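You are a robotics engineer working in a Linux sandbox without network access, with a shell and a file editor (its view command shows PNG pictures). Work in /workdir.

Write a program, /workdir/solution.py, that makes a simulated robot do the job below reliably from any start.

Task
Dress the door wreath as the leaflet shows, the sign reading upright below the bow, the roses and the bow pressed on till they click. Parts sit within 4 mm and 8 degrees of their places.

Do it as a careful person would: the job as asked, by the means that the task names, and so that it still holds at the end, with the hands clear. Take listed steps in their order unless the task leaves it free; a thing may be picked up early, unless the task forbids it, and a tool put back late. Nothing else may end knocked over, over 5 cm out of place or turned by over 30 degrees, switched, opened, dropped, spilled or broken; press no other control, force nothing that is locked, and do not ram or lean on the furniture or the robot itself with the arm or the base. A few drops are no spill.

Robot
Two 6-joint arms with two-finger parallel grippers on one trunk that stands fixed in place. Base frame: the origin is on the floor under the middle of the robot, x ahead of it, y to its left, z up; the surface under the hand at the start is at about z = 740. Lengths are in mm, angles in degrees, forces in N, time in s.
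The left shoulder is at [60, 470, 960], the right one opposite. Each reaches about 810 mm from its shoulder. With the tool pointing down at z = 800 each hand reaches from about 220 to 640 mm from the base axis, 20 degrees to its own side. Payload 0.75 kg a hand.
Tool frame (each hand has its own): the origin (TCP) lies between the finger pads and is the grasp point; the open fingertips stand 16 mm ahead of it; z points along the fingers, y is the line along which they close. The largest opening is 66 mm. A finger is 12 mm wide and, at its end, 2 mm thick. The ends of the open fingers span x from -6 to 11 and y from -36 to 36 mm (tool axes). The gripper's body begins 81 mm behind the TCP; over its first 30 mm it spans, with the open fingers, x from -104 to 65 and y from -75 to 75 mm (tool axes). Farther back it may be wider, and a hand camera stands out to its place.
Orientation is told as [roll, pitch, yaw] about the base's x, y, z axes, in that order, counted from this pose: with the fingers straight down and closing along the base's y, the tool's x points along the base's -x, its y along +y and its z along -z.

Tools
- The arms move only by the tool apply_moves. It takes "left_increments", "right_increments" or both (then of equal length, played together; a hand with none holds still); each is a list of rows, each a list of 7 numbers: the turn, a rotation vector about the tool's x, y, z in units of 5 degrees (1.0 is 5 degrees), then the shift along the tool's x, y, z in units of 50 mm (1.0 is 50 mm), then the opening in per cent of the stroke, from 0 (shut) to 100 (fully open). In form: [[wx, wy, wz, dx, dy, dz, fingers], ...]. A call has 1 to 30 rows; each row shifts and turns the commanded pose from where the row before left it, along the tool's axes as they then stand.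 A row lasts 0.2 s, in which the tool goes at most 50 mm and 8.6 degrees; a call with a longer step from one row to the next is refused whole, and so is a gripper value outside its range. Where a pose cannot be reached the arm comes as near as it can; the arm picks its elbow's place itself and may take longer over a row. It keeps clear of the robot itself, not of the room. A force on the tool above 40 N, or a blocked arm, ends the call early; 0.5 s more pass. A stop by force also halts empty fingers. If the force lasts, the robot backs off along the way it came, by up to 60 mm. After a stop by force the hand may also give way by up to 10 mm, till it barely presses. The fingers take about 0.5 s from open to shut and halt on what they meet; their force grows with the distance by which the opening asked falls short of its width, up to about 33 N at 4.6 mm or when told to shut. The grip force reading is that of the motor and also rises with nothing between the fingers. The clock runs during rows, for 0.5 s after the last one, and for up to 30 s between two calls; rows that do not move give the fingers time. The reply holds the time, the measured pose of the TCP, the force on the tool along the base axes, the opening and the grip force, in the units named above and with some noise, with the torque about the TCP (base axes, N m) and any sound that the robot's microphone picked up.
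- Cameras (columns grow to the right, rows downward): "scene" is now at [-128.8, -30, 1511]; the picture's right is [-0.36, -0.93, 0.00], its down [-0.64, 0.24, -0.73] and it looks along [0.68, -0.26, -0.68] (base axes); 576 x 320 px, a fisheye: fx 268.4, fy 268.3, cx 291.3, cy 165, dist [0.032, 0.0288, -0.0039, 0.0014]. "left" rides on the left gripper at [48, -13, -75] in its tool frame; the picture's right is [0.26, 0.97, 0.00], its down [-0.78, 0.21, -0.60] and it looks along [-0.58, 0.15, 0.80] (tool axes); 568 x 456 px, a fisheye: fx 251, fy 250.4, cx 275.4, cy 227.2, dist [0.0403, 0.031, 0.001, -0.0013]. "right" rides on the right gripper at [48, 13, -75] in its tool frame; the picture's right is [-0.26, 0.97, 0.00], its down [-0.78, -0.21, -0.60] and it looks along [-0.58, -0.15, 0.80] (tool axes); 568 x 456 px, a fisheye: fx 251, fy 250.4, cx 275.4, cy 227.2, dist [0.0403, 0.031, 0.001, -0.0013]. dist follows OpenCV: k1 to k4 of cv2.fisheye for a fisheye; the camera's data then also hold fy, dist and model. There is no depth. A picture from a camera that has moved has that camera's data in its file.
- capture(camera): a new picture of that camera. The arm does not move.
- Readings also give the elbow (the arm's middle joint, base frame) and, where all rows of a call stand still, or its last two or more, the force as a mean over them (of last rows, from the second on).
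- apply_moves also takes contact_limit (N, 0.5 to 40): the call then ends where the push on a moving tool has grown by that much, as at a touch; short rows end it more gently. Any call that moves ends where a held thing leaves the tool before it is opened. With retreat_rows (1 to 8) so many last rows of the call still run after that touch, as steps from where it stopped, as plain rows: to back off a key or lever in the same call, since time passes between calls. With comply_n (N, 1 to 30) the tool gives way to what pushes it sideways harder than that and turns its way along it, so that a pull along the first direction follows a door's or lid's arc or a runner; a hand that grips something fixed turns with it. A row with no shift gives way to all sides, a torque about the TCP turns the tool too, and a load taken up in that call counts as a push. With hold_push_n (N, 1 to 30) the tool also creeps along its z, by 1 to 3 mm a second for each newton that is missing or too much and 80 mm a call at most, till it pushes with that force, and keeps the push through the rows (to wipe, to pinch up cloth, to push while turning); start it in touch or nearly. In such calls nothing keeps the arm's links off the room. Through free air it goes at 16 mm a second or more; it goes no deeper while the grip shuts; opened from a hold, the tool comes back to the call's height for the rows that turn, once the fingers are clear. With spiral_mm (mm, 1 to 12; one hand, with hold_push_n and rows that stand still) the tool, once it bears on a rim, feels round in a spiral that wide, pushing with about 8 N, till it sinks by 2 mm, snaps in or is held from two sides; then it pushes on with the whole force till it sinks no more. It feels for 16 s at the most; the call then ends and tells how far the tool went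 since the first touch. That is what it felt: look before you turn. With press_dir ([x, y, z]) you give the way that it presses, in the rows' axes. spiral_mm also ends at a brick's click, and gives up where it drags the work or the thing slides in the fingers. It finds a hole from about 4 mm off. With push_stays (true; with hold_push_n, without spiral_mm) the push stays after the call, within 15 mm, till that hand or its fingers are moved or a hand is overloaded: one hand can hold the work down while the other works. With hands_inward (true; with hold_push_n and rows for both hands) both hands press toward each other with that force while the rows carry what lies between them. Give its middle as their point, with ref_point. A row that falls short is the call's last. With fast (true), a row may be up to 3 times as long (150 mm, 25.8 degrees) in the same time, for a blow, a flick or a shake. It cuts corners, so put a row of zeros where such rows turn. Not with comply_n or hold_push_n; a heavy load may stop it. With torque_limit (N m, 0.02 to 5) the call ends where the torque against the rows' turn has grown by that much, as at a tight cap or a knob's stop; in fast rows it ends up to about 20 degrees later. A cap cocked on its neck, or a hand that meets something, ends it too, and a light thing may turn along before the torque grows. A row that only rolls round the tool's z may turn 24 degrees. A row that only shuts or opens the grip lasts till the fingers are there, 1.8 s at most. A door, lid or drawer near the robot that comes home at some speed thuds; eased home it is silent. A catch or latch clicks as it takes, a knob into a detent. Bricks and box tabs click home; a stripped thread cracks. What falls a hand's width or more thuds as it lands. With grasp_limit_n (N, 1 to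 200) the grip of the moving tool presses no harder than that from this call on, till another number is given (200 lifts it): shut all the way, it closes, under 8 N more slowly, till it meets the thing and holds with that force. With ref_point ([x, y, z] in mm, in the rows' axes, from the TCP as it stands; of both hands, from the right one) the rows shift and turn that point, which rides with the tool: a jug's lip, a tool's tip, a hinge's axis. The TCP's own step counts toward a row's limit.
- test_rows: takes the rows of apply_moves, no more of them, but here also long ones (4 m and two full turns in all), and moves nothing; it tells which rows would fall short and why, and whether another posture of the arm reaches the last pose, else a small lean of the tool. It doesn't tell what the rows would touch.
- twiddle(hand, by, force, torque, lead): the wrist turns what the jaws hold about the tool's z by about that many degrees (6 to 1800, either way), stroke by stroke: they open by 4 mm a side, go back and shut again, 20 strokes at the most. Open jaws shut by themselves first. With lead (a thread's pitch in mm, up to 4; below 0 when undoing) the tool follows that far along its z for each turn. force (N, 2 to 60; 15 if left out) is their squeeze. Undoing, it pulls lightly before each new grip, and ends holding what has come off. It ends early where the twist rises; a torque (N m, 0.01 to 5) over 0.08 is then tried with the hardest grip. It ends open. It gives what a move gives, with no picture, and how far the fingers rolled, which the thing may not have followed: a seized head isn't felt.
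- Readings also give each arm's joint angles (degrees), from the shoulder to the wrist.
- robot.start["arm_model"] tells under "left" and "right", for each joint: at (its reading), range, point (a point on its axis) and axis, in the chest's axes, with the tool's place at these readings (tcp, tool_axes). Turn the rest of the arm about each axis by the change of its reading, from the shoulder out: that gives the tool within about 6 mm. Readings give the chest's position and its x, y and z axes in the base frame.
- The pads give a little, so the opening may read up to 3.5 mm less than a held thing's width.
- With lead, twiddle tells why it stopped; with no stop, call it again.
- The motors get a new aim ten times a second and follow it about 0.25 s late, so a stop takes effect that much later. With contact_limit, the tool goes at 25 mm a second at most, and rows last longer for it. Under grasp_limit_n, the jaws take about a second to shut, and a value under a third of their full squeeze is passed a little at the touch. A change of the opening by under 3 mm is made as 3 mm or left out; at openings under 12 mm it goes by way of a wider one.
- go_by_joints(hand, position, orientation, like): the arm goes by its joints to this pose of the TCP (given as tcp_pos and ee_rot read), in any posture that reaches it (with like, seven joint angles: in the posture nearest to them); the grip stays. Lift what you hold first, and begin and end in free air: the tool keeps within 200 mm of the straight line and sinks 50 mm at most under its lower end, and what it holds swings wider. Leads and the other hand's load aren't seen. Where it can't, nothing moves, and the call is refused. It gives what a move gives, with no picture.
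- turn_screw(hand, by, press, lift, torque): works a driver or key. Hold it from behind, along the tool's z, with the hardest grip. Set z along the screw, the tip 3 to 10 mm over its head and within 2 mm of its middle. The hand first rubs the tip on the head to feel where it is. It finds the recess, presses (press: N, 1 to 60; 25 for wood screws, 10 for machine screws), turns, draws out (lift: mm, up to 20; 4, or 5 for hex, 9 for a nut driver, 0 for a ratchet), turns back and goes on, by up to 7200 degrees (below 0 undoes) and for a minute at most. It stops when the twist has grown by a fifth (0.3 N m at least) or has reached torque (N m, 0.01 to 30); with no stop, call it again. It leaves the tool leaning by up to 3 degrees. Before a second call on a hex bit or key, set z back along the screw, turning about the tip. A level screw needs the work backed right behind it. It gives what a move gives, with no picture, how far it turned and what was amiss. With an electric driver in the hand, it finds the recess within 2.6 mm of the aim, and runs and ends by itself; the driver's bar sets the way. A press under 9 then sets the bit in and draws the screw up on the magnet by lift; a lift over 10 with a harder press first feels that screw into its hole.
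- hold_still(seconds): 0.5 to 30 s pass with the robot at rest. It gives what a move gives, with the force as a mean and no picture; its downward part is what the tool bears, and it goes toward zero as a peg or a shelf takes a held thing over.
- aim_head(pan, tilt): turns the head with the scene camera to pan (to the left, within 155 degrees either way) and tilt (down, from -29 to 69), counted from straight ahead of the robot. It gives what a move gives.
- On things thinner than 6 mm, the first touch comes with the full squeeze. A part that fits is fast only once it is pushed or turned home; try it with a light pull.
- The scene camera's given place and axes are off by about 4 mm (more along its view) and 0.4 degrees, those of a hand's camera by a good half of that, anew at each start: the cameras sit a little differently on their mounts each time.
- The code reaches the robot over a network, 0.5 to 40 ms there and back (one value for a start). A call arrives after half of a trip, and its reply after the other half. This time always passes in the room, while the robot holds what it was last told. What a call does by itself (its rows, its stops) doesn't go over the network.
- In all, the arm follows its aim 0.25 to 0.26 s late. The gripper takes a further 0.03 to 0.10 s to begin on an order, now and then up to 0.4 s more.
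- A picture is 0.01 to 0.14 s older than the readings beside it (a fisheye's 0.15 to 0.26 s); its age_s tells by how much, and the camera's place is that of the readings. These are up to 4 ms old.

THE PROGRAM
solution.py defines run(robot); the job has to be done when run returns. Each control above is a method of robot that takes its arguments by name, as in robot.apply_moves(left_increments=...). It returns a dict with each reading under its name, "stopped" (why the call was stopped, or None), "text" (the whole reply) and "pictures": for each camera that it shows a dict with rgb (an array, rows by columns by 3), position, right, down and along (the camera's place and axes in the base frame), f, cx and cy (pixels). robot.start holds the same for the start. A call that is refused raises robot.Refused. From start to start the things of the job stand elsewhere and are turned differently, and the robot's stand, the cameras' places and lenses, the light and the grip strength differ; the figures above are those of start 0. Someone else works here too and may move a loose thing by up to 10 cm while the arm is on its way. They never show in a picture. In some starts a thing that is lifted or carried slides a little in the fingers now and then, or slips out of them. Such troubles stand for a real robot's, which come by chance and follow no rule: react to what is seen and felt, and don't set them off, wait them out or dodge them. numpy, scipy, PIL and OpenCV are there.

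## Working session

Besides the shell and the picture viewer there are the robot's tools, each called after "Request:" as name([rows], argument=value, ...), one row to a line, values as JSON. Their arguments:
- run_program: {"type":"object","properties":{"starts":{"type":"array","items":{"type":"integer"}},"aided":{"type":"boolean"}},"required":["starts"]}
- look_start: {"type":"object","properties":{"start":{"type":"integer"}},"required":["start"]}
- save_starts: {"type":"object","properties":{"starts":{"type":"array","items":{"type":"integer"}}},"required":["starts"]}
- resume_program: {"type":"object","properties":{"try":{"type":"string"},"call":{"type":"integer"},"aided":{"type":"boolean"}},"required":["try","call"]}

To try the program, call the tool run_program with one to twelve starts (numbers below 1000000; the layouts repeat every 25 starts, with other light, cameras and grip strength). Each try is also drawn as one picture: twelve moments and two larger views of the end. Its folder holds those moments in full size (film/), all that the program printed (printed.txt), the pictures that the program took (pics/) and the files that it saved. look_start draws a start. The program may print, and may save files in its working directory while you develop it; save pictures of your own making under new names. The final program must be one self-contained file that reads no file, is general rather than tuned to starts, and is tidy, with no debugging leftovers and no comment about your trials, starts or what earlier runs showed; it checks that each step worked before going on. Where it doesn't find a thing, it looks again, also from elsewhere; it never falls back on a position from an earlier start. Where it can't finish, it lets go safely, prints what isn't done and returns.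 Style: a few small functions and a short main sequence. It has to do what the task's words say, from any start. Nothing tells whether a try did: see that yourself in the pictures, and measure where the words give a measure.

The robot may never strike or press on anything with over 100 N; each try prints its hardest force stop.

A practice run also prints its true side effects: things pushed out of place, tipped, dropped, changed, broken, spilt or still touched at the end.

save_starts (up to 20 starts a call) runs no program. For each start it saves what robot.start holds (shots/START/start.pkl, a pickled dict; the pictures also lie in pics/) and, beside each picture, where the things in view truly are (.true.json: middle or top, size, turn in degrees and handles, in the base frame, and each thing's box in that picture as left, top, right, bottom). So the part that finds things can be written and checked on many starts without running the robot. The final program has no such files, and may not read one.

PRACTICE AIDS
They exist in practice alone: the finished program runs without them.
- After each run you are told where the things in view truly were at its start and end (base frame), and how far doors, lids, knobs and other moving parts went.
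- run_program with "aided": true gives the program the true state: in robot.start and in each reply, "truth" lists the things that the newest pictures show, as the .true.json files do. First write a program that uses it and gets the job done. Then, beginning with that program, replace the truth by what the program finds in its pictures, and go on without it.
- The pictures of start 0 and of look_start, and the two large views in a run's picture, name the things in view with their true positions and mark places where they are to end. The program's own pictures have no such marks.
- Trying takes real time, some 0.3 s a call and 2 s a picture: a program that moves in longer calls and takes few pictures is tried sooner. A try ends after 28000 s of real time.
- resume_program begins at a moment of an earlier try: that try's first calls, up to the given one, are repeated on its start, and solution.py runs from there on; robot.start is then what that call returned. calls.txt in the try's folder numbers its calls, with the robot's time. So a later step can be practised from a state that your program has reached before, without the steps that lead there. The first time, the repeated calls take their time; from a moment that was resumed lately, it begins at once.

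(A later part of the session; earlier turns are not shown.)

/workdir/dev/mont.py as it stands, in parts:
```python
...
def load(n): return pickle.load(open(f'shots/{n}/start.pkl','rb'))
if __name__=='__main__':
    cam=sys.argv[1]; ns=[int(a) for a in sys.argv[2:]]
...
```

View /workdir/tmp/b.png

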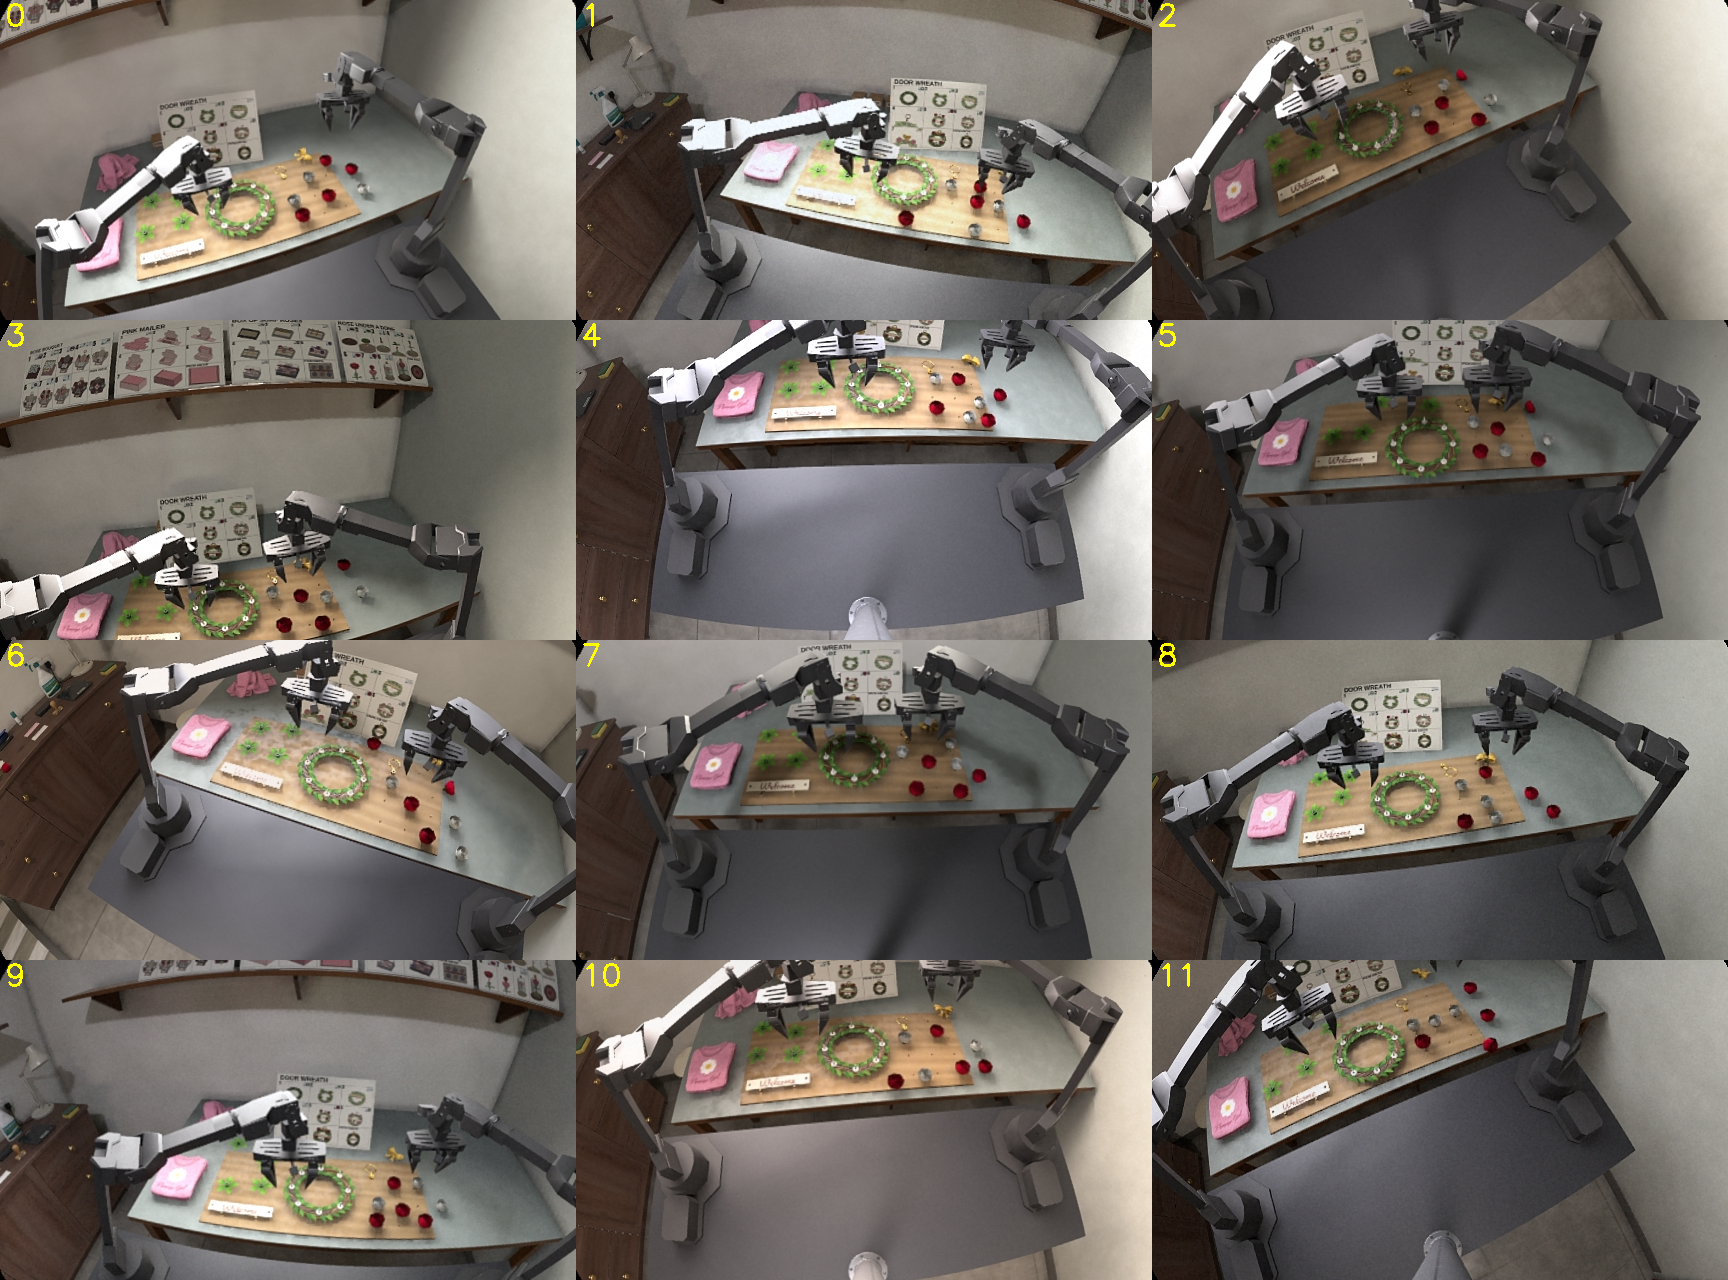

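View /workdir/tmp/a.png

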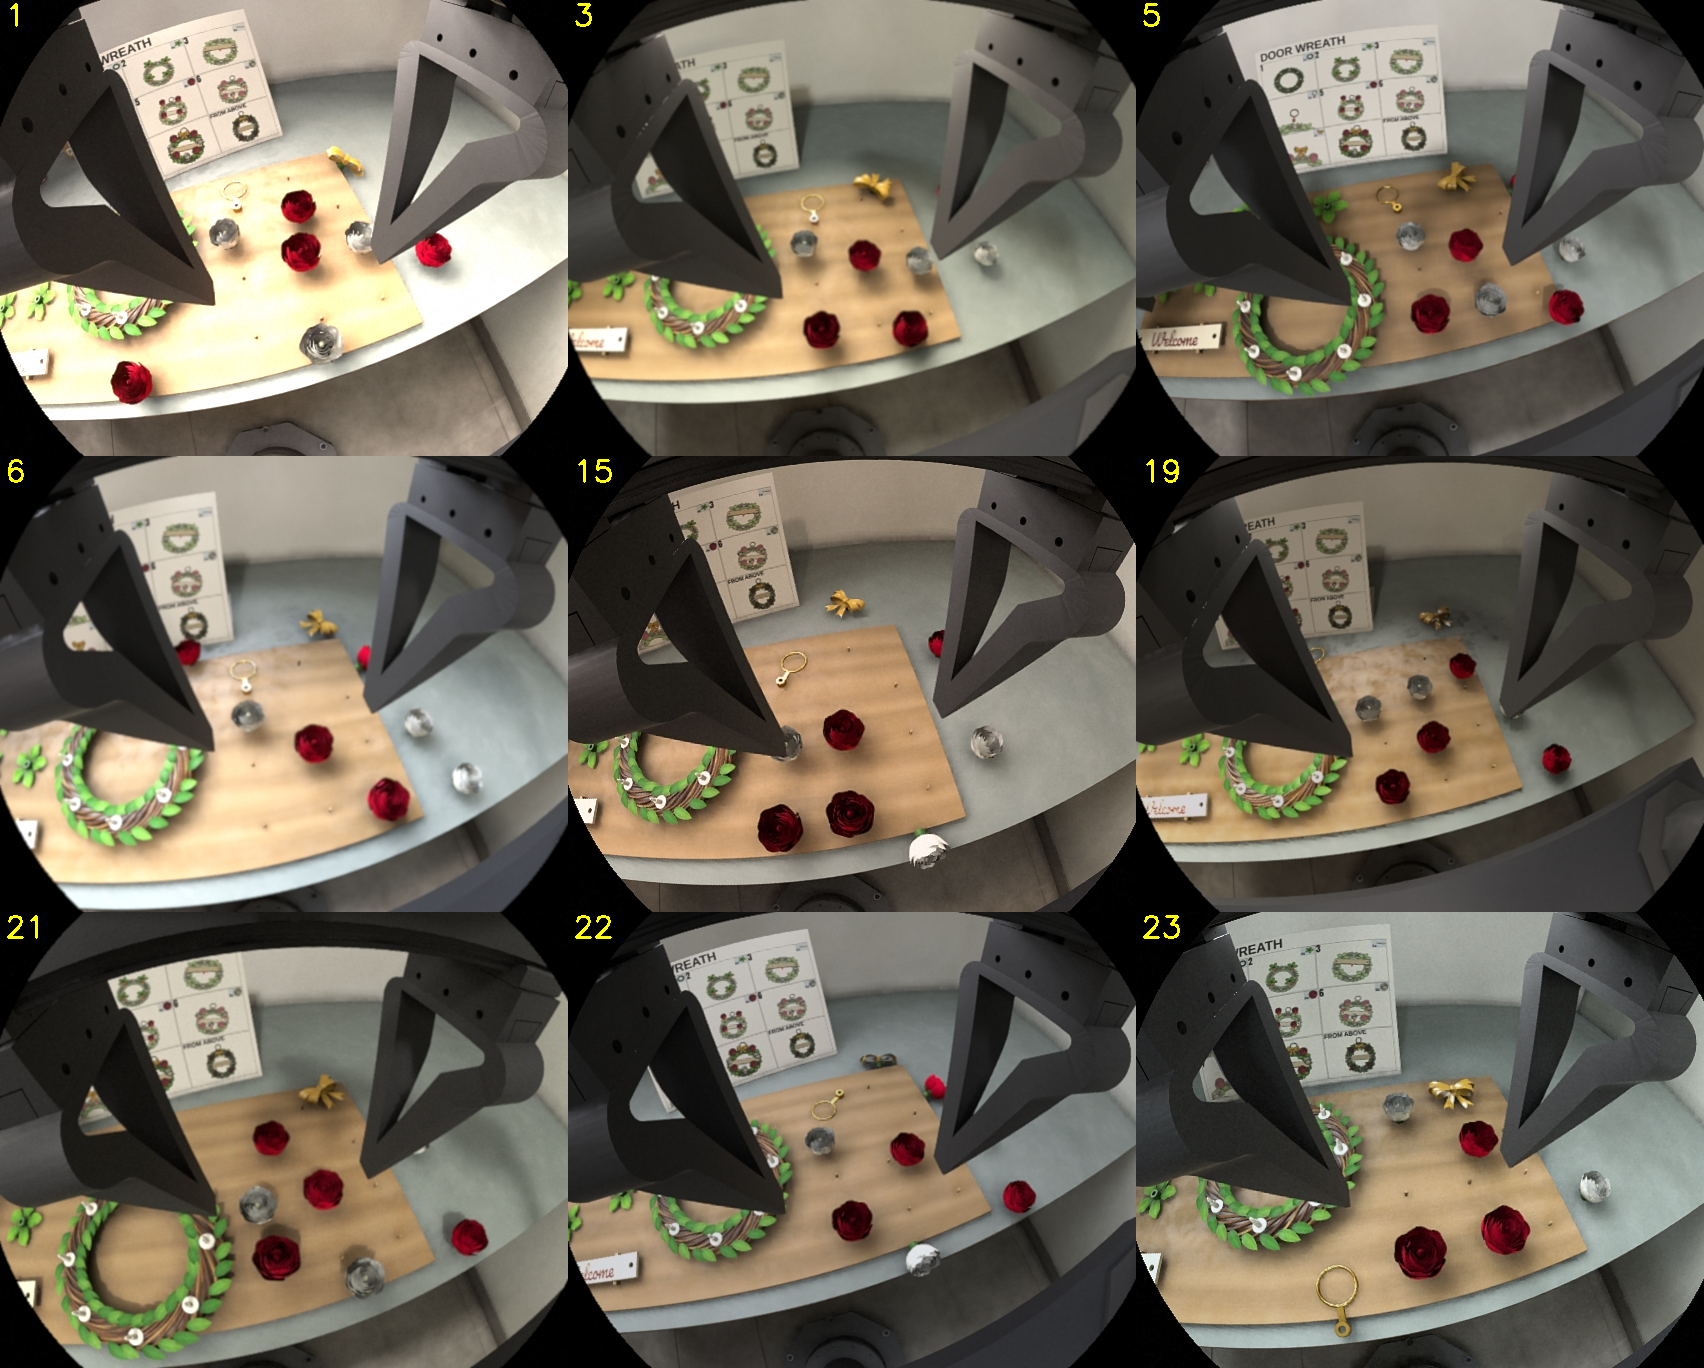

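```bash
cd /workdir && cat > dev/geo.py <<'EOF'
import numpy as np, cv2, pickle
from scipy.spatial.transform import Rotation as Rot
R0=np.diag([-1.,1,-1])
def rpy2R(r): return Rot.from_euler('xyz',r,degrees=True).as_matrix()@R0
def R2rpy(R): return Rot.from_matrix(R@R0).as_euler('xyz',degrees=True)
def camR(p): return np.array([p['right'],p['down'],p['along']],float).T
def proj_cam(p,X):
    X=np.asarray(X,float); r=np.hypot(X[...,0],X[...,1]); th=np.arctan2(r,X[...,2]); k=p['dist']; t2=th*th
    d=th*(1+t2*(k[0]+t2*(k[1]+t2*(k[2]+t2*k[3]))))/np.maximum(r,1e-9)
    return np.stack([p['cx']+p['f']*X[...,0]*d,p['cy']+p['fy']*X[...,1]*d],-1)
def proj(p,X): return proj_cam(p,(np.asarray(X,float)-p['position'])@camR(p))
def ray_cam(p,uv):
    uv=np.asarray(uv,float); x=(uv[...,0]-p['cx'])/p['f']; y=(uv[...,1]-p['cy'])/p['fy']; d=np.hypot(x,y); k=p['dist']; th=d.copy()
    for _ in range(12):
        t2=th*th
        f=th*(1+t2*(k[0]+t2*(k[1]+t2*(k[2]+t2*k[3]))))-d
        df=1+t2*(3*k[0]+t2*(5*k[1]+t2*(7*k[2]+9*t2*k[3])))
        th=th-f/df
    s=np.sin(th)/np.maximum(d,1e-9)
    return np.stack([x*s,y*s,np.cos(th)],-1)
def ray(p,uv): return ray_cam(p,uv)@camR(p).T
def hit(p,uv,z):
    r=ray(p,uv); t=(z-p['position'][2])/r[...,2]
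    return p['position']+r*t[...,None]
def ortho(p,c,half,z,res):
    n=int(2*half[0]/res); m=int(2*half[1]/res)
    xs=c[0]+half[0]-(np.arange(n)+.5)*res; ys=c[1]+half[1]-(np.arange(m)+.5)*res
    X=np.stack(np.broadcast_arrays(xs[:,None],ys[None,:],z),-1)
    uv=proj(p,X).astype(np.float32)
    return cv2.remap(p['rgb'],uv[...,0],uv[...,1],cv2.INTER_CUBIC)
EOF
python3 -c "
import sys; sys.path.insert(0,'dev')
from geo import *
s=pickle.load(open('shots/0/start.pkl','rb'))
p=s['pictures']['left']
print(hit(p,[[292,332],[145,292]],740))
p2=s['pictures']['scene']
print(hit(p2,[[262,160],[170,170]],740))
for uv in [(254,90),(160,93)]:
  r=ray(p2,uv); print([ (p2['position']+r*(x-p2['position'][0])/r[0]).round() for x in (780,820,860)])
"

```

```text
[[ 804.63515467  181.47974512  740.        ]
 [ 744.01632841 -152.28606544  740.        ]]
[[ 717.31492014 -220.08559071  740.        ]
 [ 803.64739952  181.99425553  740.        ]]
[array([ 780., -228., 1044.]), array([ 820., -236., 1023.]), array([ 860., -245., 1002.])]
[array([ 780.,  114., 1113.]), array([ 820.,  120., 1095.]), array([ 860.,  126., 1078.])]
```

```bash
cd /workdir && cat > dev/head0.py <<'EOF'
import numpy as np, cv2, pickle, os
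from scipy.spatial.transform import Rotation as Rot
R0=np.diag([-1.,1,-1])
def rpy2R(r): return Rot.from_euler('xyz',r,degrees=True).as_matrix()@R0
def R2rpy(R): return Rot.from_matrix(R@R0).as_euler('xyz',degrees=True)
LOG=[]
class Arm:
    def __init__(s,robot,name):
        s.robot=robot; s.name=name; s.grip=100; s.read(robot.start); s.cp=s.p.copy(); s.cR=s.R.copy()
    def read(s,r):
        s.r=r; s.p=np.array(r[s.name+'_tcp_pos']); s.R=rpy2R(r[s.name+'_ee_rot']); s.F=np.array(r[s.name+'_wrist_force'])
    def rows(s,p0,R0_,p,R,step=40,ang=7,still=0):
        rv=Rot.from_matrix(R0_.T@R).as_rotvec(degrees=True)
        n=int(max(1,np.ceil(np.linalg.norm(p-p0)/step),np.ceil(np.linalg.norm(rv)/ang)))
        out=[]
        for i in range(n):
            Ri=R0_@Rot.from_rotvec(rv*i/n,degrees=True).as_matrix()
            out.append([*map(float,rv/n/5),*map(float,Ri.T@(p-p0)/n/50),s.grip])
        return out+[[0,0,0,0,0,0,s.grip]]*still
    def send(s,rows,**kw):
        r=s.robot.apply_moves(**{s.name+'_increments':rows},**kw); s.read(r); LOG.append(('move',s.name,rows,kw,r)); return r
    def go(s,p,R,**kw):
        p=np.array(p,float)
        rows=s.rows(s.cp,s.cR,p,R,**kw)
        for i in range(0,len(rows),30): r=s.send(rows[i:i+30])
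        s.cp=p; s.cR=R
        print(s.name,'go',p.round(1),R2rpy(R).round(1),'->',s.p,R2rpy(s.R).round(1),'F',s.F,r['stopped'],r['time_s'],list(r.get('pictures',{})))
        return r
    def snap(s):
        r=s.robot.capture(camera=s.name); s.read(r); LOG.append(('cap',s.name,None,None,r)); return r['pictures'][s.name]
def save():
    pickle.dump(LOG,open('log.pkl','wb'))
EOF
cat dev/head0.py > solution.py; cat >> solution.py <<'EOF'
def run(robot):
    print(os.getcwd(), os.listdir('.'), os.path.exists('/workdir/dev'), [m for m in dir(robot) if not m.startswith('_')])
    print(robot.start.get('truth'))
    L=Arm(robot,'left'); Rr=Arm(robot,'right')
    try:
        r=L.go(L.p,L.R,still=2); print(r['text']); print(r.keys())
        L.go([400,150,1000],rpy2R([0,0,0]),still=2)
        L.go([400,150,1000],rpy2R([0,0,0]),still=2)
        L.go([400,150,1000],rpy2R([0,0,0]),still=2)
        for y,z in [(90,900),(90,820),(-50,820),(-50,900)]:
            x=700+(z-820)*0.35
            L.go([x,y,z],rpy2R([0,-30,-10]),still=2); L.snap()
        L.go([500,250,1000],rpy2R([0,0,0]),still=2); L.snap()
        for y,z in [(-180,900),(-180,820),(-50,820)]:
            x=700+(z-820)*0.35
            Rr.go([x,y,z],rpy2R([0,-30,10]),still=2); Rr.snap()
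        r=Rr.go([500,-300,1000],rpy2R([0,0,0]),still=2); Rr.snap()
        print(Rr.r['text']); print(Rr.r.keys())
        r=robot.aim_head(pan=-3,tilt=47); print(r.keys(), r['text'], list(r['pictures']))
        r=robot.capture(camera='scene'); LOG.append(('cap','scene',None,None,r))
    finally:
        save()
EOF
```

```text
(no output)
```

Request:
run_program(starts=[0], aided=true)

```text
start 0: the program crashed; ended at 7 s after 6 calls; force stops 0; side effects: none; picture: runs/004_start0/film.png
truly, at the start (base frame, mm): vine ring middle [490.0, -70.0, 772.0], turned -90.0 degrees; leaf rosette middle [638.0, 267.0, 754.0], turned 117.0 degrees; leaf rosette middle [617.0, 141.0, 754.0], turned -65.0 degrees; leaf rosette middle [496.0, 292.0, 754.0], turned 13.0 degrees; leaf rosette middle [504.0, 144.0, 754.0], turned -15.0 degrees; welcome sign middle [380.0, 195.0, 761.0], turned -90.0 degrees; hanging loop middle [612.0, -270.0, 754.0], turned -90.0 degrees; red rose head middle [365.0, -260.0, 771.0], turned -90.0 degrees; red rose head middle [412.0, -381.0, 771.0], turned 167.0 degrees; red rose head middle [587.0, -456.0, 771.0], turned -92.0 degrees; red rose head middle [511.0, -537.0, 762.0], turned -33.0 degrees; white rose head middle [526.0, -352.0, 769.0], turned -52.0 degrees; white rose head middle [437.0, -257.0, 769.0], turned -11.0 degrees; white rose head middle [399.0, -524.0, 760.0], turned 123.0 degrees; gold bow middle [665.0, -381.0, 763.0], turned 179.0 degrees; wreath board middle [495.0, -70.0, 749.0], turned -90.0 degrees
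truly, at the end (base frame, mm): vine ring middle [490.0, -70.0, 772.0], turned -90.0 degrees; leaf rosette middle [638.0, 267.0, 754.0], turned 117.0 degrees; leaf rosette middle [617.0, 141.0, 754.0], turned -65.0 degrees; leaf rosette middle [496.0, 292.0, 754.0], turned 13.0 degrees; leaf rosette middle [504.0, 144.0, 754.0], turned -15.0 degrees; welcome sign middle [380.0, 195.0, 761.0], turned -90.0 degrees; hanging loop middle [612.0, -270.0, 754.0], turned -90.0 degrees; red rose head middle [365.0, -260.0, 771.0], turned -90.0 degrees; red rose head middle [412.0, -381.0, 771.0], turned 167.0 degrees; red rose head middle [587.0, -456.0, 771.0], turned -92.0 degrees; red rose head middle [511.0, -537.0, 762.0], turned -33.0 degrees; white rose head middle [526.0, -352.0, 769.0], turned -52.0 degrees; white rose head middle [437.0, -257.0, 769.0], turned -11.0 degrees; white rose head middle [399.0, -524.0, 760.0], turned 123.0 degrees; gold bow middle [665.0, -381.0, 763.0], turned 179.0 degrees; wreath board middle [495.0, -70.0, 749.0], turned -90.0 degrees
an force: [1.35, -2.32, 0.89]
left_wrist_torque: [0.12, 0.02, 0.0]
left_gripper_width: 66.1
left_grip_force: 0.0
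left_joint angles: [57.0, 40.4, 0.0, 46.9, 0.1, 93.8, 56.8]
left_elbow: [190.1, 268.8, 1149.9]
right_tcp_pos: [423.5, -395.1, 1073.4]
right_ee_rot: [-0.3, 0.9, 0.1]
right_wrist_force: [3.1, 0.7, 1.0]
right_mean force: [1.7, 0.44, 1.45]
right_wrist_torque: [0.02, 0.13, 0.02]
right_gripper_width: 66.1
right_grip_force: 0.1
right_joint angles: [11.7, 2.9, 0.0, 83.9, -0.1, 94.1, 11.5]
right_elbow: [133.2, -455.0, 1256.8]
left joints allow a turn about the tool's z of: [230.0, -110.0]
chest position: [0.1, 0.2, 959.9]
chest axes: [[1.0, 0.0, 0.0], [0.0, 1.0, 0.0], [0.0, 0.0, 1.0]]
head pan, tilt: [-21.0, 43.0]
dict_keys(['stopped', 'text', 'time_s', 'left_tcp_pos', 'left_ee_rot', 'left_wrist_force', 'left_mean force', 'left_wrist_torque', 'left_gripper_width', 'left_grip_force', 'left_joint angles', 'left_elbow', 'right_tcp_pos', 'right_ee_rot', 'right_wrist_force', 'right_mean force', 'right_wrist_torque', 'right_gripper_width', 'right_grip_force', 'right_joint angles', 'right_elbow', "left joints allow a turn about the tool's z of", 'chest position', 'chest axes', 'head pan, tilt', 'truth', 'pictures'])
left go [ 400.  150. 1000.] [0. 0. 0.] -> [400.7 152.3 994.2] [0.2 0.8 0.3] F [ 7.9 -7.2  1.5] None 2.9 []
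left go [ 400.  150. 1000.] [0. 0. 0.] -> [400.6 152.3 994.3] [0.2 0.8 0.3] F [ 6.8 -7.3  2.3] None 4.0 []
left go [ 400.  150. 1000.] [0. 0. 0.] -> [400.5 152.4 994.4] [0.2 0.8 0.2] F [ 6.9 -5.8  1.6] None 5.2 []
left go [728.  90. 900.] [ -0. -30. -10.] -> [582.9 115.2 943.9] [ -1.5 -16.7  -5.2] F [-4.2  3.1  0.4] None 7.0 []
Traceback (most recent call last):
  File "solution.py", line 44, in run
    L.go([x,y,z],rpy2R([0,-30,-10]),still=2); L.snap()
                                              ~~~~~~^^
  File "solution.py", line 30, in snap
    r=s.robot.capture(camera=s.name); s.read(r); LOG.append(('cap',s.name,None,None,r)); return r['pictures'][s.name]
                                      ~~~~~~^^^
  File "solution.py", line 11, in read
    s.r=r; s.p=np.array(r[s.name+'_tcp_pos']); s.R=rpy2R(r[s.name+'_ee_rot']); s.F=np.array(r[s.name+'_wrist_force'])
                        ~^^^^^^^^^^^^^^^^^^^
KeyError: 'left_tcp_pos'
```

```bash
cd /workdir && ls -R runs/004_start0 | head -40; cut -c1-400 runs/004_start0/printed.txt | head -20; cat runs/004_start0/calls.txt | cut -c1-300; python3 -c "
import pickle
L=pickle.load(open('runs/004_start0/log.pkl','rb'))
print(L[-1][4]['text'])
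"
```

```text
runs/004_start0:
calls.txt
film
film.png
log.pkl
pics
printed.txt
solution.py

runs/004_start0/film:
00_0s.png
01_0s.png
02_0s.png
03_5s.png
04_5s.png
05_5s.png
06_5s.png
07_5s.png
08_5s.png
09_7s.png
10_7s.png
11_7s.png

runs/004_start0/pics:
000_left.json
000_left.png
000_right.json
000_right.png
000_scene.json
000_scene.png
007_left.json
007_left.png
/workdir/runs/004_start0 ['.link', 'solution.py', 'printed.txt', 'pics'] True ['Refused', 'start']
[{'name': 'vine ring', 'centre': [490.0, -70.0, 772.0], 'size': [244.0, 244.0, 47.0], 'yaw': -90.0, 'tilt': 0, 'foot_top_z': [749.0, 796.0]}, {'name': 'leaf rosette', 'centre': [638.0, 267.0, 754.0], 'size': [80.0, 84.0, 11.0], 'yaw': 117.0, 'tilt': 0, 'foot_top_z': [749.0, 760.0]}, {'name': 'leaf rosette', 'centre': [617.0, 141.0, 754.0], 'size': [80.0, 84.0, 11.0], 'yaw': -65.0, 'tilt': 0, 'foot
left go [351.7  20.4 964.8] [ 0.9  0.5 -0.2] -> [351.5  20.2 964.7] [ 0.8  0.6 -0.2] F [ 1.1 -2.3  0.9] None 1.2 []
time_s: 1.2
left_tcp_pos: [351.5, 20.2, 964.7]
left_ee_rot: [0.8, 0.6, -0.2]
left_wrist_force: [1.1, -2.3, 0.9]
left_mean force: [1.35, -2.32, 0.89]
left_wrist_torque: [0.12, 0.02, 0.0]
left_gripper_width: 66.1
left_grip_force: 0.0
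left_joint angles: [57.0, 40.4, 0.0, 46.9, 0.1, 93.8, 56.8]
left_elbow: [190.1, 268.8, 1149.9]
right_tcp_pos: [423.5, -395.1, 1073.4]
right_ee_rot: [-0.3, 0.9, 0.1]
right_wrist_force: [3.1, 0.7, 1.0]
right_mean force: [1.7, 0.44, 1.45]
right_wrist_torque: [0.02, 0.13, 0.02]
right_gripper_width: 66.1
right_grip_force: 0.1
1 1.2 s apply_moves
2 2.9 s apply_moves
3 4.0 s apply_moves
4 5.2 s apply_moves
5 7.0 s apply_moves
6 7.1 s capture
time_s: 7.0
left_tcp_pos: [582.9, 115.2, 943.9]
left_ee_rot: [-1.5, -16.7, -5.2]
left_wrist_force: [-4.2, 3.1, 0.4]
left_wrist_torque: [-0.17, -0.12, -0.03]
left_gripper_width: 66.1
left_grip_force: 0.1
left_joint angles: [36.5, 60.3, 0.0, 14.6, -7.3, 90.0, 30.0]
left_elbow: [293.1, 298.0, 1057.0]
left hand out of reach, approached as far as the arm can: row 6 (row 6: the arm is stretched; short by 36.0 mm and 3.0 degrees)
right_tcp_pos: [423.4, -395.2, 1073.2]
right_ee_rot: [-0.3, 0.9, 0.1]
right_wrist_force: [1.5, 0.5, 0.8]
right_wrist_torque: [0.04, 0.08, 0.02]
right_gripper_width: 66.1
right_grip_force: 0.1
right_joint angles: [11.7, 2.9, 0.0, 84.0, -0.1, 94.1, 11.5]
right_elbow: [133.2, -455.0, 1256.8]
left joints allow a turn about the tool's z of: [200.0, -140.0]
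chest position: [0.1, 0.2, 959.9]
chest axes: [[1.0, 0.0, 0.0], [0.0, 1.0, 0.0], [0.0, 0.0, 1.0]]
head pan, tilt: [-21.0, 43.0]
```

```bash
cd /workdir && python3 - <<'EOF'
import re
s=open('dev/head0.py').read()
s=s.replace("r=s.robot.capture(camera=s.name); s.read(r); LOG.append(('cap',s.name,None,None,r))","r=s.robot.capture(camera=s.name); LOG.append(('cap',s.name,None,s.r,r))")
s+='''
SH={'left':np.array([60,470,960.]),'right':np.array([60,-470,960.])}
def lean(az,tilt,spin=0):
    """tool leaning outward along azimuth az by tilt; spin about own z"""
    return Rot.from_euler('yz',[-tilt,az],degrees=True).as_matrix()@R0@Rot.from_euler('z',spin,degrees=True).as_matrix()
def polar(name,az,r,z):
    return np.array([SH[name][0]+r*np.cos(np.radians(az)),SH[name][1]+r*np.sin(np.radians(az)),z])
'''
open('dev/head0.py','w').write(s)
EOF
cat dev/head0.py > solution.py; cat >> solution.py <<'EOF'
def run(robot):
    L=Arm(robot,'left'); Rr=Arm(robot,'right')
    try:
        for az,r,z,t in [(-30,600,1050,50),(-15,700,1000,75),(-25,730,1000,75),(-35,750,1000,75),(-35,740,900,70),(-25,700,900,70),(-15,680,900,70),(-15,660,850,50),(-30,690,850,50)]:
            L.go(polar('left',az,r,z),lean(az,t),still=2); L.snap()
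        print(L.r.keys()); print(LOG[-1][4].keys(), LOG[-1][4]['text'])
        L.go([480,150,950],lean(-50,30),still=2); L.snap()
        Rr.go([450,-200,950],lean(0,0),still=2)
        L.go([420,20,900],lean(-80,50),still=2); L.snap()
        Rr.go([450,-200,950],lean(45,0),still=2); L.snap()
        Rr.go([450,-200,950],lean(90,0),still=2); L.snap()
        Rr.grip=0
        Rr.go([450,-200,950],lean(90,0),still=5); L.snap(); Rr.snap()
        r=robot.aim_head(pan=-3,tilt=47); print(r.keys(), list(r['pictures']))
        r=robot.capture(camera='scene'); LOG.append(('cap','scene',None,None,r))
    finally:
        save()
EOF
```

```text
(no output)
```

Request:
run_program(starts=[16])

```text
start 16: the program ran to its end; ended at 31 s after 32 calls; force stops 0; side effects: none; picture: runs/005_start16/film.png
truly, at the start (base frame, mm): vine ring middle [440.0, 130.0, 772.0], turned -90.0 degrees; leaf rosette middle [730.0, 396.0, 745.0], turned 110.0 degrees; leaf rosette middle [596.0, 350.0, 754.0], turned -61.0 degrees; leaf rosette middle [451.0, 477.0, 754.0], turned 63.0 degrees; leaf rosette middle [454.0, 344.0, 754.0], turned -15.0 degrees; welcome sign middle [330.0, 395.0, 761.0], turned -90.0 degrees; hanging loop middle [554.0, -62.0, 754.0], turned 48.0 degrees; red rose head middle [322.0, -39.0, 771.0], turned 107.0 degrees; red rose head middle [400.0, -145.0, 771.0], turned -90.0 degrees; red rose head middle [301.0, -329.0, 762.0], turned 106.0 degrees; red rose head middle [479.0, -342.0, 762.0], turned -3.0 degrees; white rose head middle [315.0, -145.0, 769.0], turned -90.0 degrees; white rose head middle [456.0, -38.0, 769.0], turned 105.0 degrees; white rose head middle [388.0, -221.0, 769.0], turned -85.0 degrees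; gold bow middle [592.0, -201.0, 763.0], turned -100.0 degrees; wreath board middle [445.0, 130.0, 749.0], turned -90.0 degrees
truly, at the end (base frame, mm): vine ring middle [440.0, 130.0, 772.0], turned -90.0 degrees; leaf rosette middle [596.0, 350.0, 754.0], turned -61.0 degrees; leaf rosette middle [451.0, 477.0, 754.0], turned 63.0 degrees; leaf rosette middle [454.0, 344.0, 754.0], turned -15.0 degrees; welcome sign middle [330.0, 395.0, 761.0], turned -90.0 degrees; hanging loop middle [554.0, -62.0, 754.0], turned 48.0 degrees; red rose head middle [322.0, -39.0, 771.0], turned 107.0 degrees; red rose head middle [400.0, -145.0, 771.0], turned -90.0 degrees; red rose head middle [301.0, -329.0, 762.0], turned 106.0 degrees; red rose head middle [479.0, -342.0, 762.0], turned -3.0 degrees; white rose head middle [315.0, -145.0, 769.0], turned -90.0 degrees; white rose head middle [456.0, -38.0, 769.0], turned 105.0 degrees; white rose head middle [388.0, -221.0, 769.0], turned -85.0 degrees; gold bow middle [592.0, -201.0, 763.0], turned -100.0 degrees; wreath board middle [445.0, 130.0, 749.0], turned -90.0 degrees; wreath leaflet middle [769.0, 43.0, 873.0], turned -98.0 degrees
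.6  161.5 1000. ] [  0. -75. -25.] -> [ 678.   135.3 1004.7] [ -2.6 -68.9 -25.9] F [-9.1  4.2 -1.2] None 6.3 []
left go [ 674.4   39.8 1000. ] [  0. -75. -35.] -> [ 626.4   16.5 1005.9] [ -4.5 -69.2 -33.9] F [-8.8  6.  -0.4] None 8.1 []
left go [666.2  45.6 900. ] [ -0. -70. -35.] -> [611.1  23.  911.9] [ -3.4 -64.7 -35.2] F [ 1.4 -0.8  3.2] None 9.6 []
left go [694.4 174.2 900. ] [ -0. -70. -25.] -> [644.9 155.3 894.1] [ -1.5 -62.6 -26.7] F [ 9.  -3.9 -4.1] None 11.3 []
left go [716.8 294.  900. ] [ -0. -70. -15.] -> [674.7 273.3 896.8] [ -0.6 -62.8 -17.4] F [ 7.6 -2.4 -3.6] None 13.1 []
left go [697.5 299.2 850. ] [ -0. -50. -15.] -> [647.7 282.  861.1] [ -0.5 -43.8 -17.5] F [-6.6  2.1  0.5] None 14.6 []
left go [657.6 125.  850. ] [  0. -50. -30.] -> [598.3 109.8 862.1] [ -2.1 -44.1 -31.7] F [-7.7  4.4  1.8] None 16.5 []
dict_keys(['stopped', 'text', 'time_s', 'left_tcp_pos', 'left_ee_rot', 'left_wrist_force', 'left_mean force', 'left_wrist_torque', 'left_gripper_width', 'left_grip_force', 'left_joint angles', 'left_elbow', 'right_tcp_pos', 'right_ee_rot', 'right_wrist_force', 'right_mean force', 'right_wrist_torque', 'right_gripper_width', 'right_grip_force', 'right_joint angles', 'right_elbow', "left joints allow a turn about the tool's z of", 'chest position', 'chest axes', 'head pan, tilt', 'pictures'])
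dict_keys(['stopped', 'text', 'taken', 'pictures']) taken
left go [480. 150. 950.] [  0. -30. -50.] -> [437.2 140.4 969. ] [ -3.6 -24.4 -51.2] F [ 5.6 -3.8 -1.5] None 18.7 []
right go [ 450. -200.  950.] [0. 0. 0.] -> [ 449.5 -200.2  949.9] [-0.1  0.5 -0.2] F [-7.5 -4.1 -0.8] None 20.8 []
left go [420.  20. 900.] [ -0. -50. -80.] -> [364.5  16.2 933.4] [ -7.  -46.9 -78.1] F [-1.8  2.3  2. ] None 22.9 []
right go [ 450. -200.  950.] [ 0.  0. 45.] -> [ 450.2 -198.7  949.2] [ 0.4  0.1 44.8] F [-2.2 -1.6 -0.4] None 25.2 []
right go [ 450. -200.  950.] [ 0.  0. 90.] -> [ 450.1 -199.   948.8] [ 0.4 -0.2 89.9] F [-1.8 -1.2 -1.3] None 27.6 []
right go [ 450. -200.  950.] [ 0.  0. 90.] -> [ 450.4 -198.9  948.8] [ 0.3 -0.2 89.9] F [4.4 3.3 1.5] None 29.9 []
dict_keys(['stopped', 'text', 'time_s', 'left_tcp_pos', 'left_ee_rot', 'left_wrist_force', 'left_wrist_torque', 'left_gripper_width', 'left_grip_force', 'left_joint angles', 'left_elbow', 'right_tcp_pos', 'right_ee_rot', 'right_wrist_force', 'right_wrist_torque', 'right_gripper_width', 'right_grip_force', 'right_joint angles', 'right_elbow', 'chest position', 'chest axes', 'head pan, tilt', 'pictures']) []
```

```bash
cd /workdir && head -5 runs/005_start16/printed.txt | cut -c1-250; cat > dev/view.py <<'EOF'
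import pickle, cv2, numpy as np, sys, glob
def caps(run):
    d=glob.glob(f'/workdir/runs/{run}*')[0]
    L=pickle.load(open(d+'/log.pkl','rb'))
    return [(e[1],e[4]['pictures'][e[1]],e[3]) for e in L if e[0]=='cap']
def sheet(ims,cols,out,scale=1,labels=None):
    ims=[cv2.resize(np.ascontiguousarray(i),None,fx=scale,fy=scale,interpolation=cv2.INTER_CUBIC) for i in ims]
    h=max(i.shape[0] for i in ims); w=max(i.shape[1] for i in ims)
    rows=(len(ims)+cols-1)//cols
    S=np.zeros((rows*h,cols*w,3),np.uint8)
    for k,i in enumerate(ims):
        if i.ndim==2: i=np.dstack([i]*3)
        S[k//cols*h:k//cols*h+i.shape[0],k%cols*w:k%cols*w+i.shape[1]]=i
        if labels: cv2.putText(S,str(labels[k]),(k%cols*w+3,k//cols*h+16),0,0.55,(255,255,0),2)
    cv2.imwrite(out,S[...,::-1])
if __name__=='__main__':
    C=caps(sys.argv[1]); cols=int(sys.argv[2]); sc=float(sys.argv[3]); idx=[int(a) for a in sys.argv[4:]] or range(len(C))
    sheet([C[i][1]['rgb'][::-1,::-1] if C[i][0]!='scene' else C[i][1]['rgb'] for i in idx],cols,'/workdir/tmp/a.png',sc,list(idx))
EOF
python3 -c "
import pickle
L=pickle.load(open('runs/005_start16/log.pkl','rb'))
for e in L[:6]:
  if e[0]=='move': print([l for l in e[4]['text'].split('\n') if 'reach' in l or 'left_joint' in l or 'row' in l])
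"; python3 dev/view.py 005 4 0.8
```

```text
left go [ 579.6  170.  1050. ] [  0. -50. -30.] -> [ 577.8  171.6 1048.6] [ -0.8 -49.5 -29.2] F [-7.2  3.4 -1.1] None 2.8 []
left go [ 736.1  288.8 1000. ] [  0. -75. -15.] -> [ 700.6  262.3 1007.5] [  0.3 -68.6 -18.4] F [-6.7  1.5  1.4] None 4.6 []
left go [ 721.6  161.5 1000. ] [  0. -75. -25.] -> [ 678.   135.3 1004.7] [ -2.6 -68.9 -25.9] F [-9.1  4.2 -1.2] None 6.3 []
left go [ 674.4   39.8 1000. ] [  0. -75. -35.] -> [ 626.4   16.5 1005.9] [ -4.5 -69.2 -33.9] F [-8.8  6.  -0.4] None 8.1 []
left go [666.2  45.6 900. ] [ -0. -70. -35.] -> [611.1  23.  911.9] [ -3.4 -64.7 -35.2] F [ 1.4 -0.8  3.2] None 9.6 []
['left_joint angles: [29.9, 18.1, 0.0, 81.2, 0.4, 31.3, 0.1]']
['left_joint angles: [17.9, 31.2, 0.0, 79.2, 15.0, 1.0, -15.3]', "left hand out of reach, approached as far as the arm can: row 5 (row 5: the arm can't take that pose from this posture; short by 10.0 mm and 1.0 degrees)"]
['left_joint angles: [28.4, 37.3, 0.0, 69.3, 3.3, 4.6, -2.5]']
```

View /workdir/tmp/a.png

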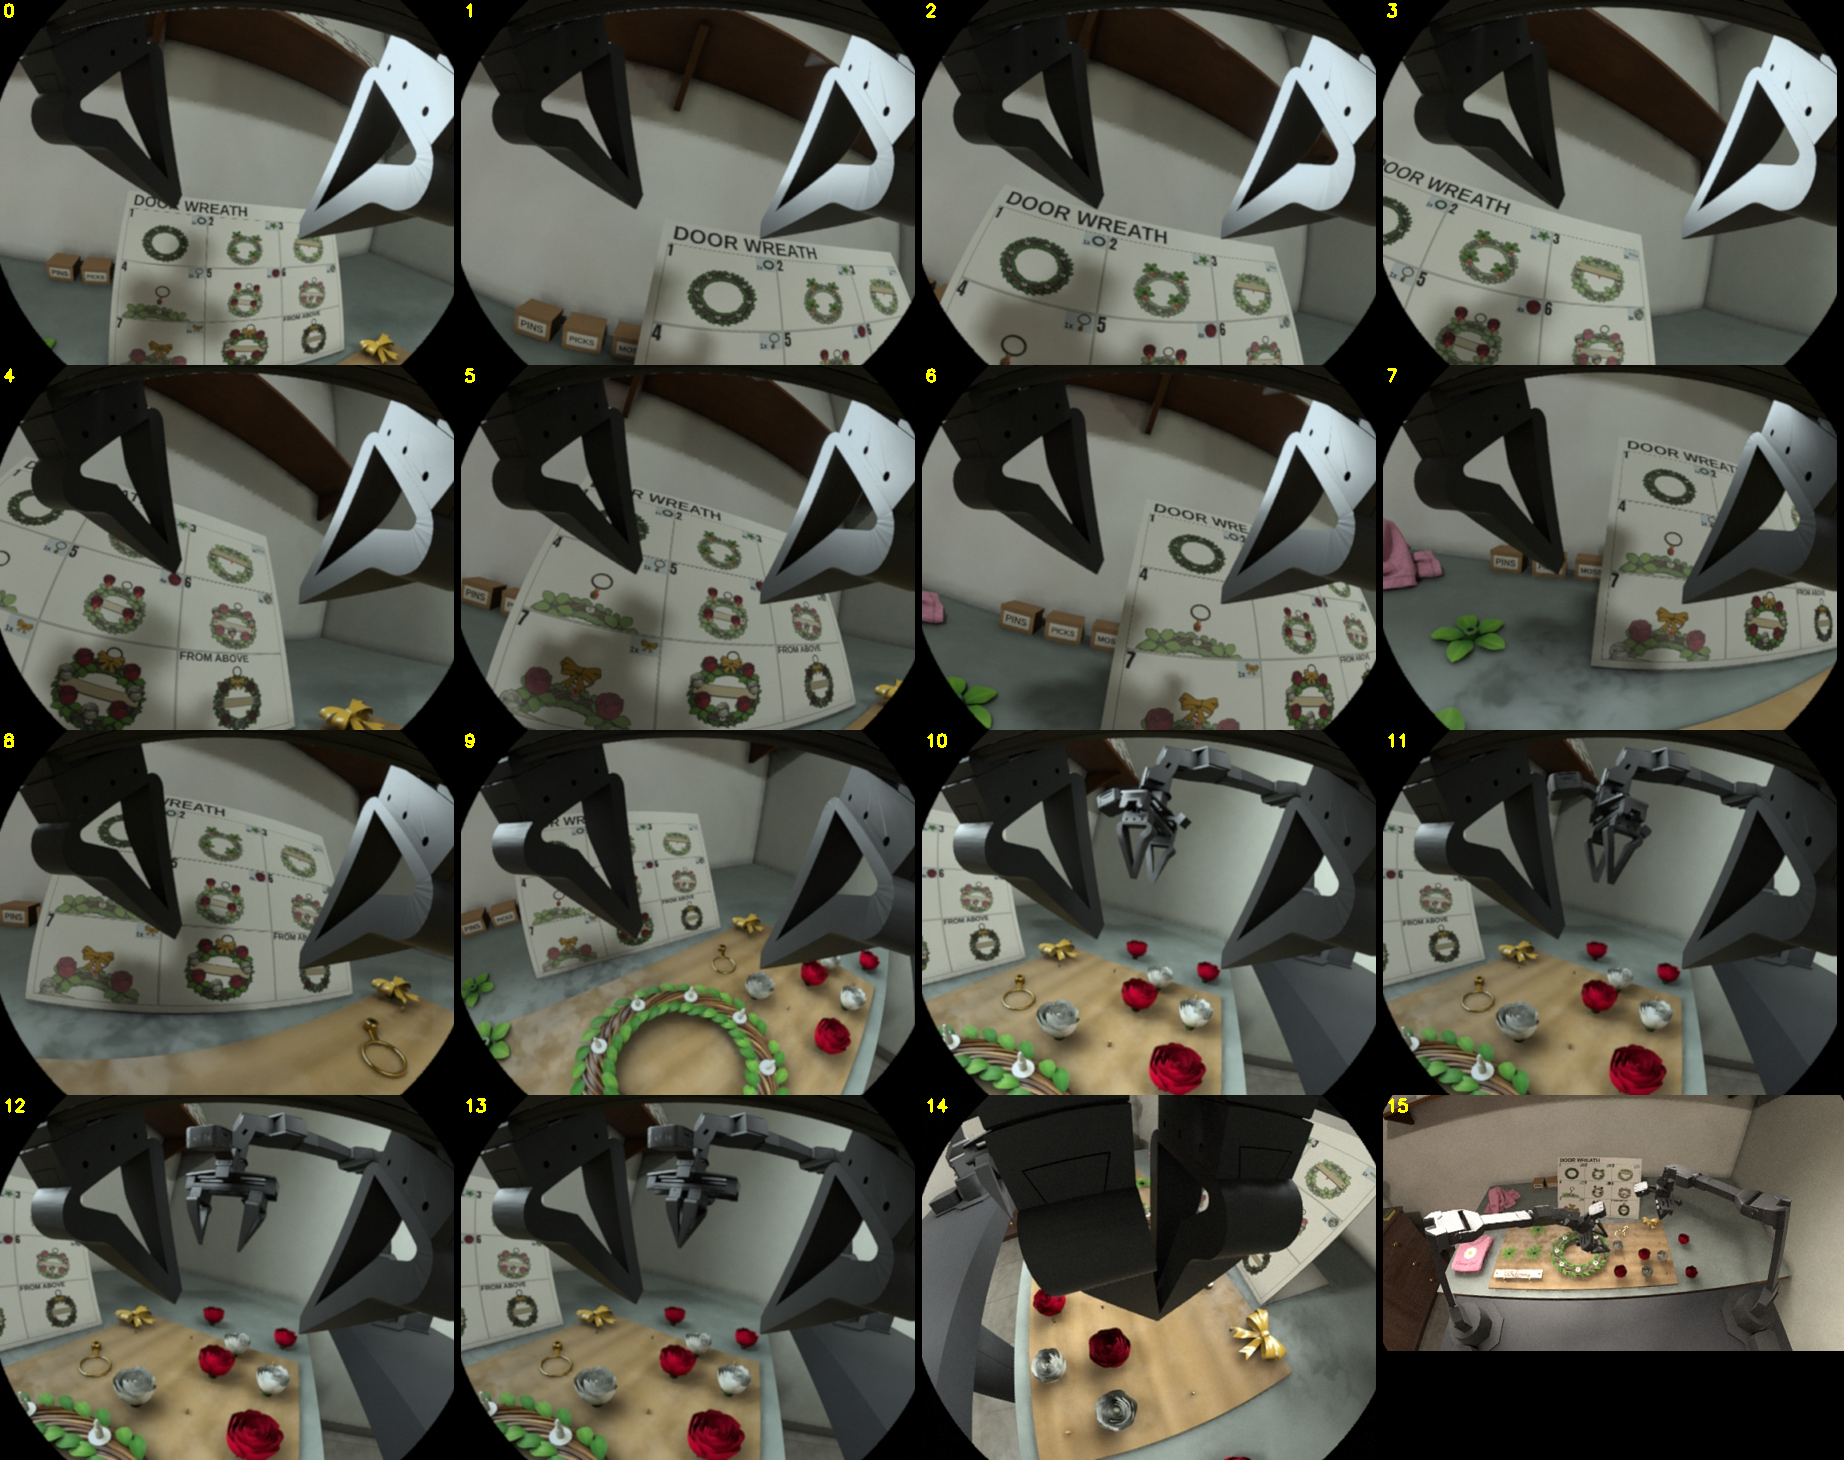

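```bash
cd /workdir && cat > dev/leaf.py <<'EOF'
import sys; sys.path.insert(0,'/workdir/dev')
from geo import *; from view import *
C=caps('005')
c=np.array([769,43,873.]); yaw=np.radians(-98)
u=np.array([np.cos(yaw),np.sin(yaw),0]); n=np.array([-np.sin(yaw),np.cos(yaw),0])
t=np.radians(20); v=n*np.sin(t)+np.array([0,0,np.cos(t)])
res=0.25
a=np.arange(-230,230,res); b=np.arange(170,-170,-res)
X=c+a[None,:,None]*u+b[:,None,None]*v
def rect(i):
    p=C[i][1]; uv=proj(p,X).astype(np.float32)
    im=cv2.remap(p['rgb'],uv[...,0],uv[...,1],cv2.INTER_LANCZOS4).astype(float)
    return np.clip(im*1.9,0,255).astype(np.uint8)
cv2.imwrite('tmp/a.png',rect(4)[...,::-1])
cv2.imwrite('tmp/b.png',np.vstack([rect(2)[100:650],rect(5)[500:1300]])[...,::-1])
EOF
python3 dev/leaf.py
```

```text
(no output)
```

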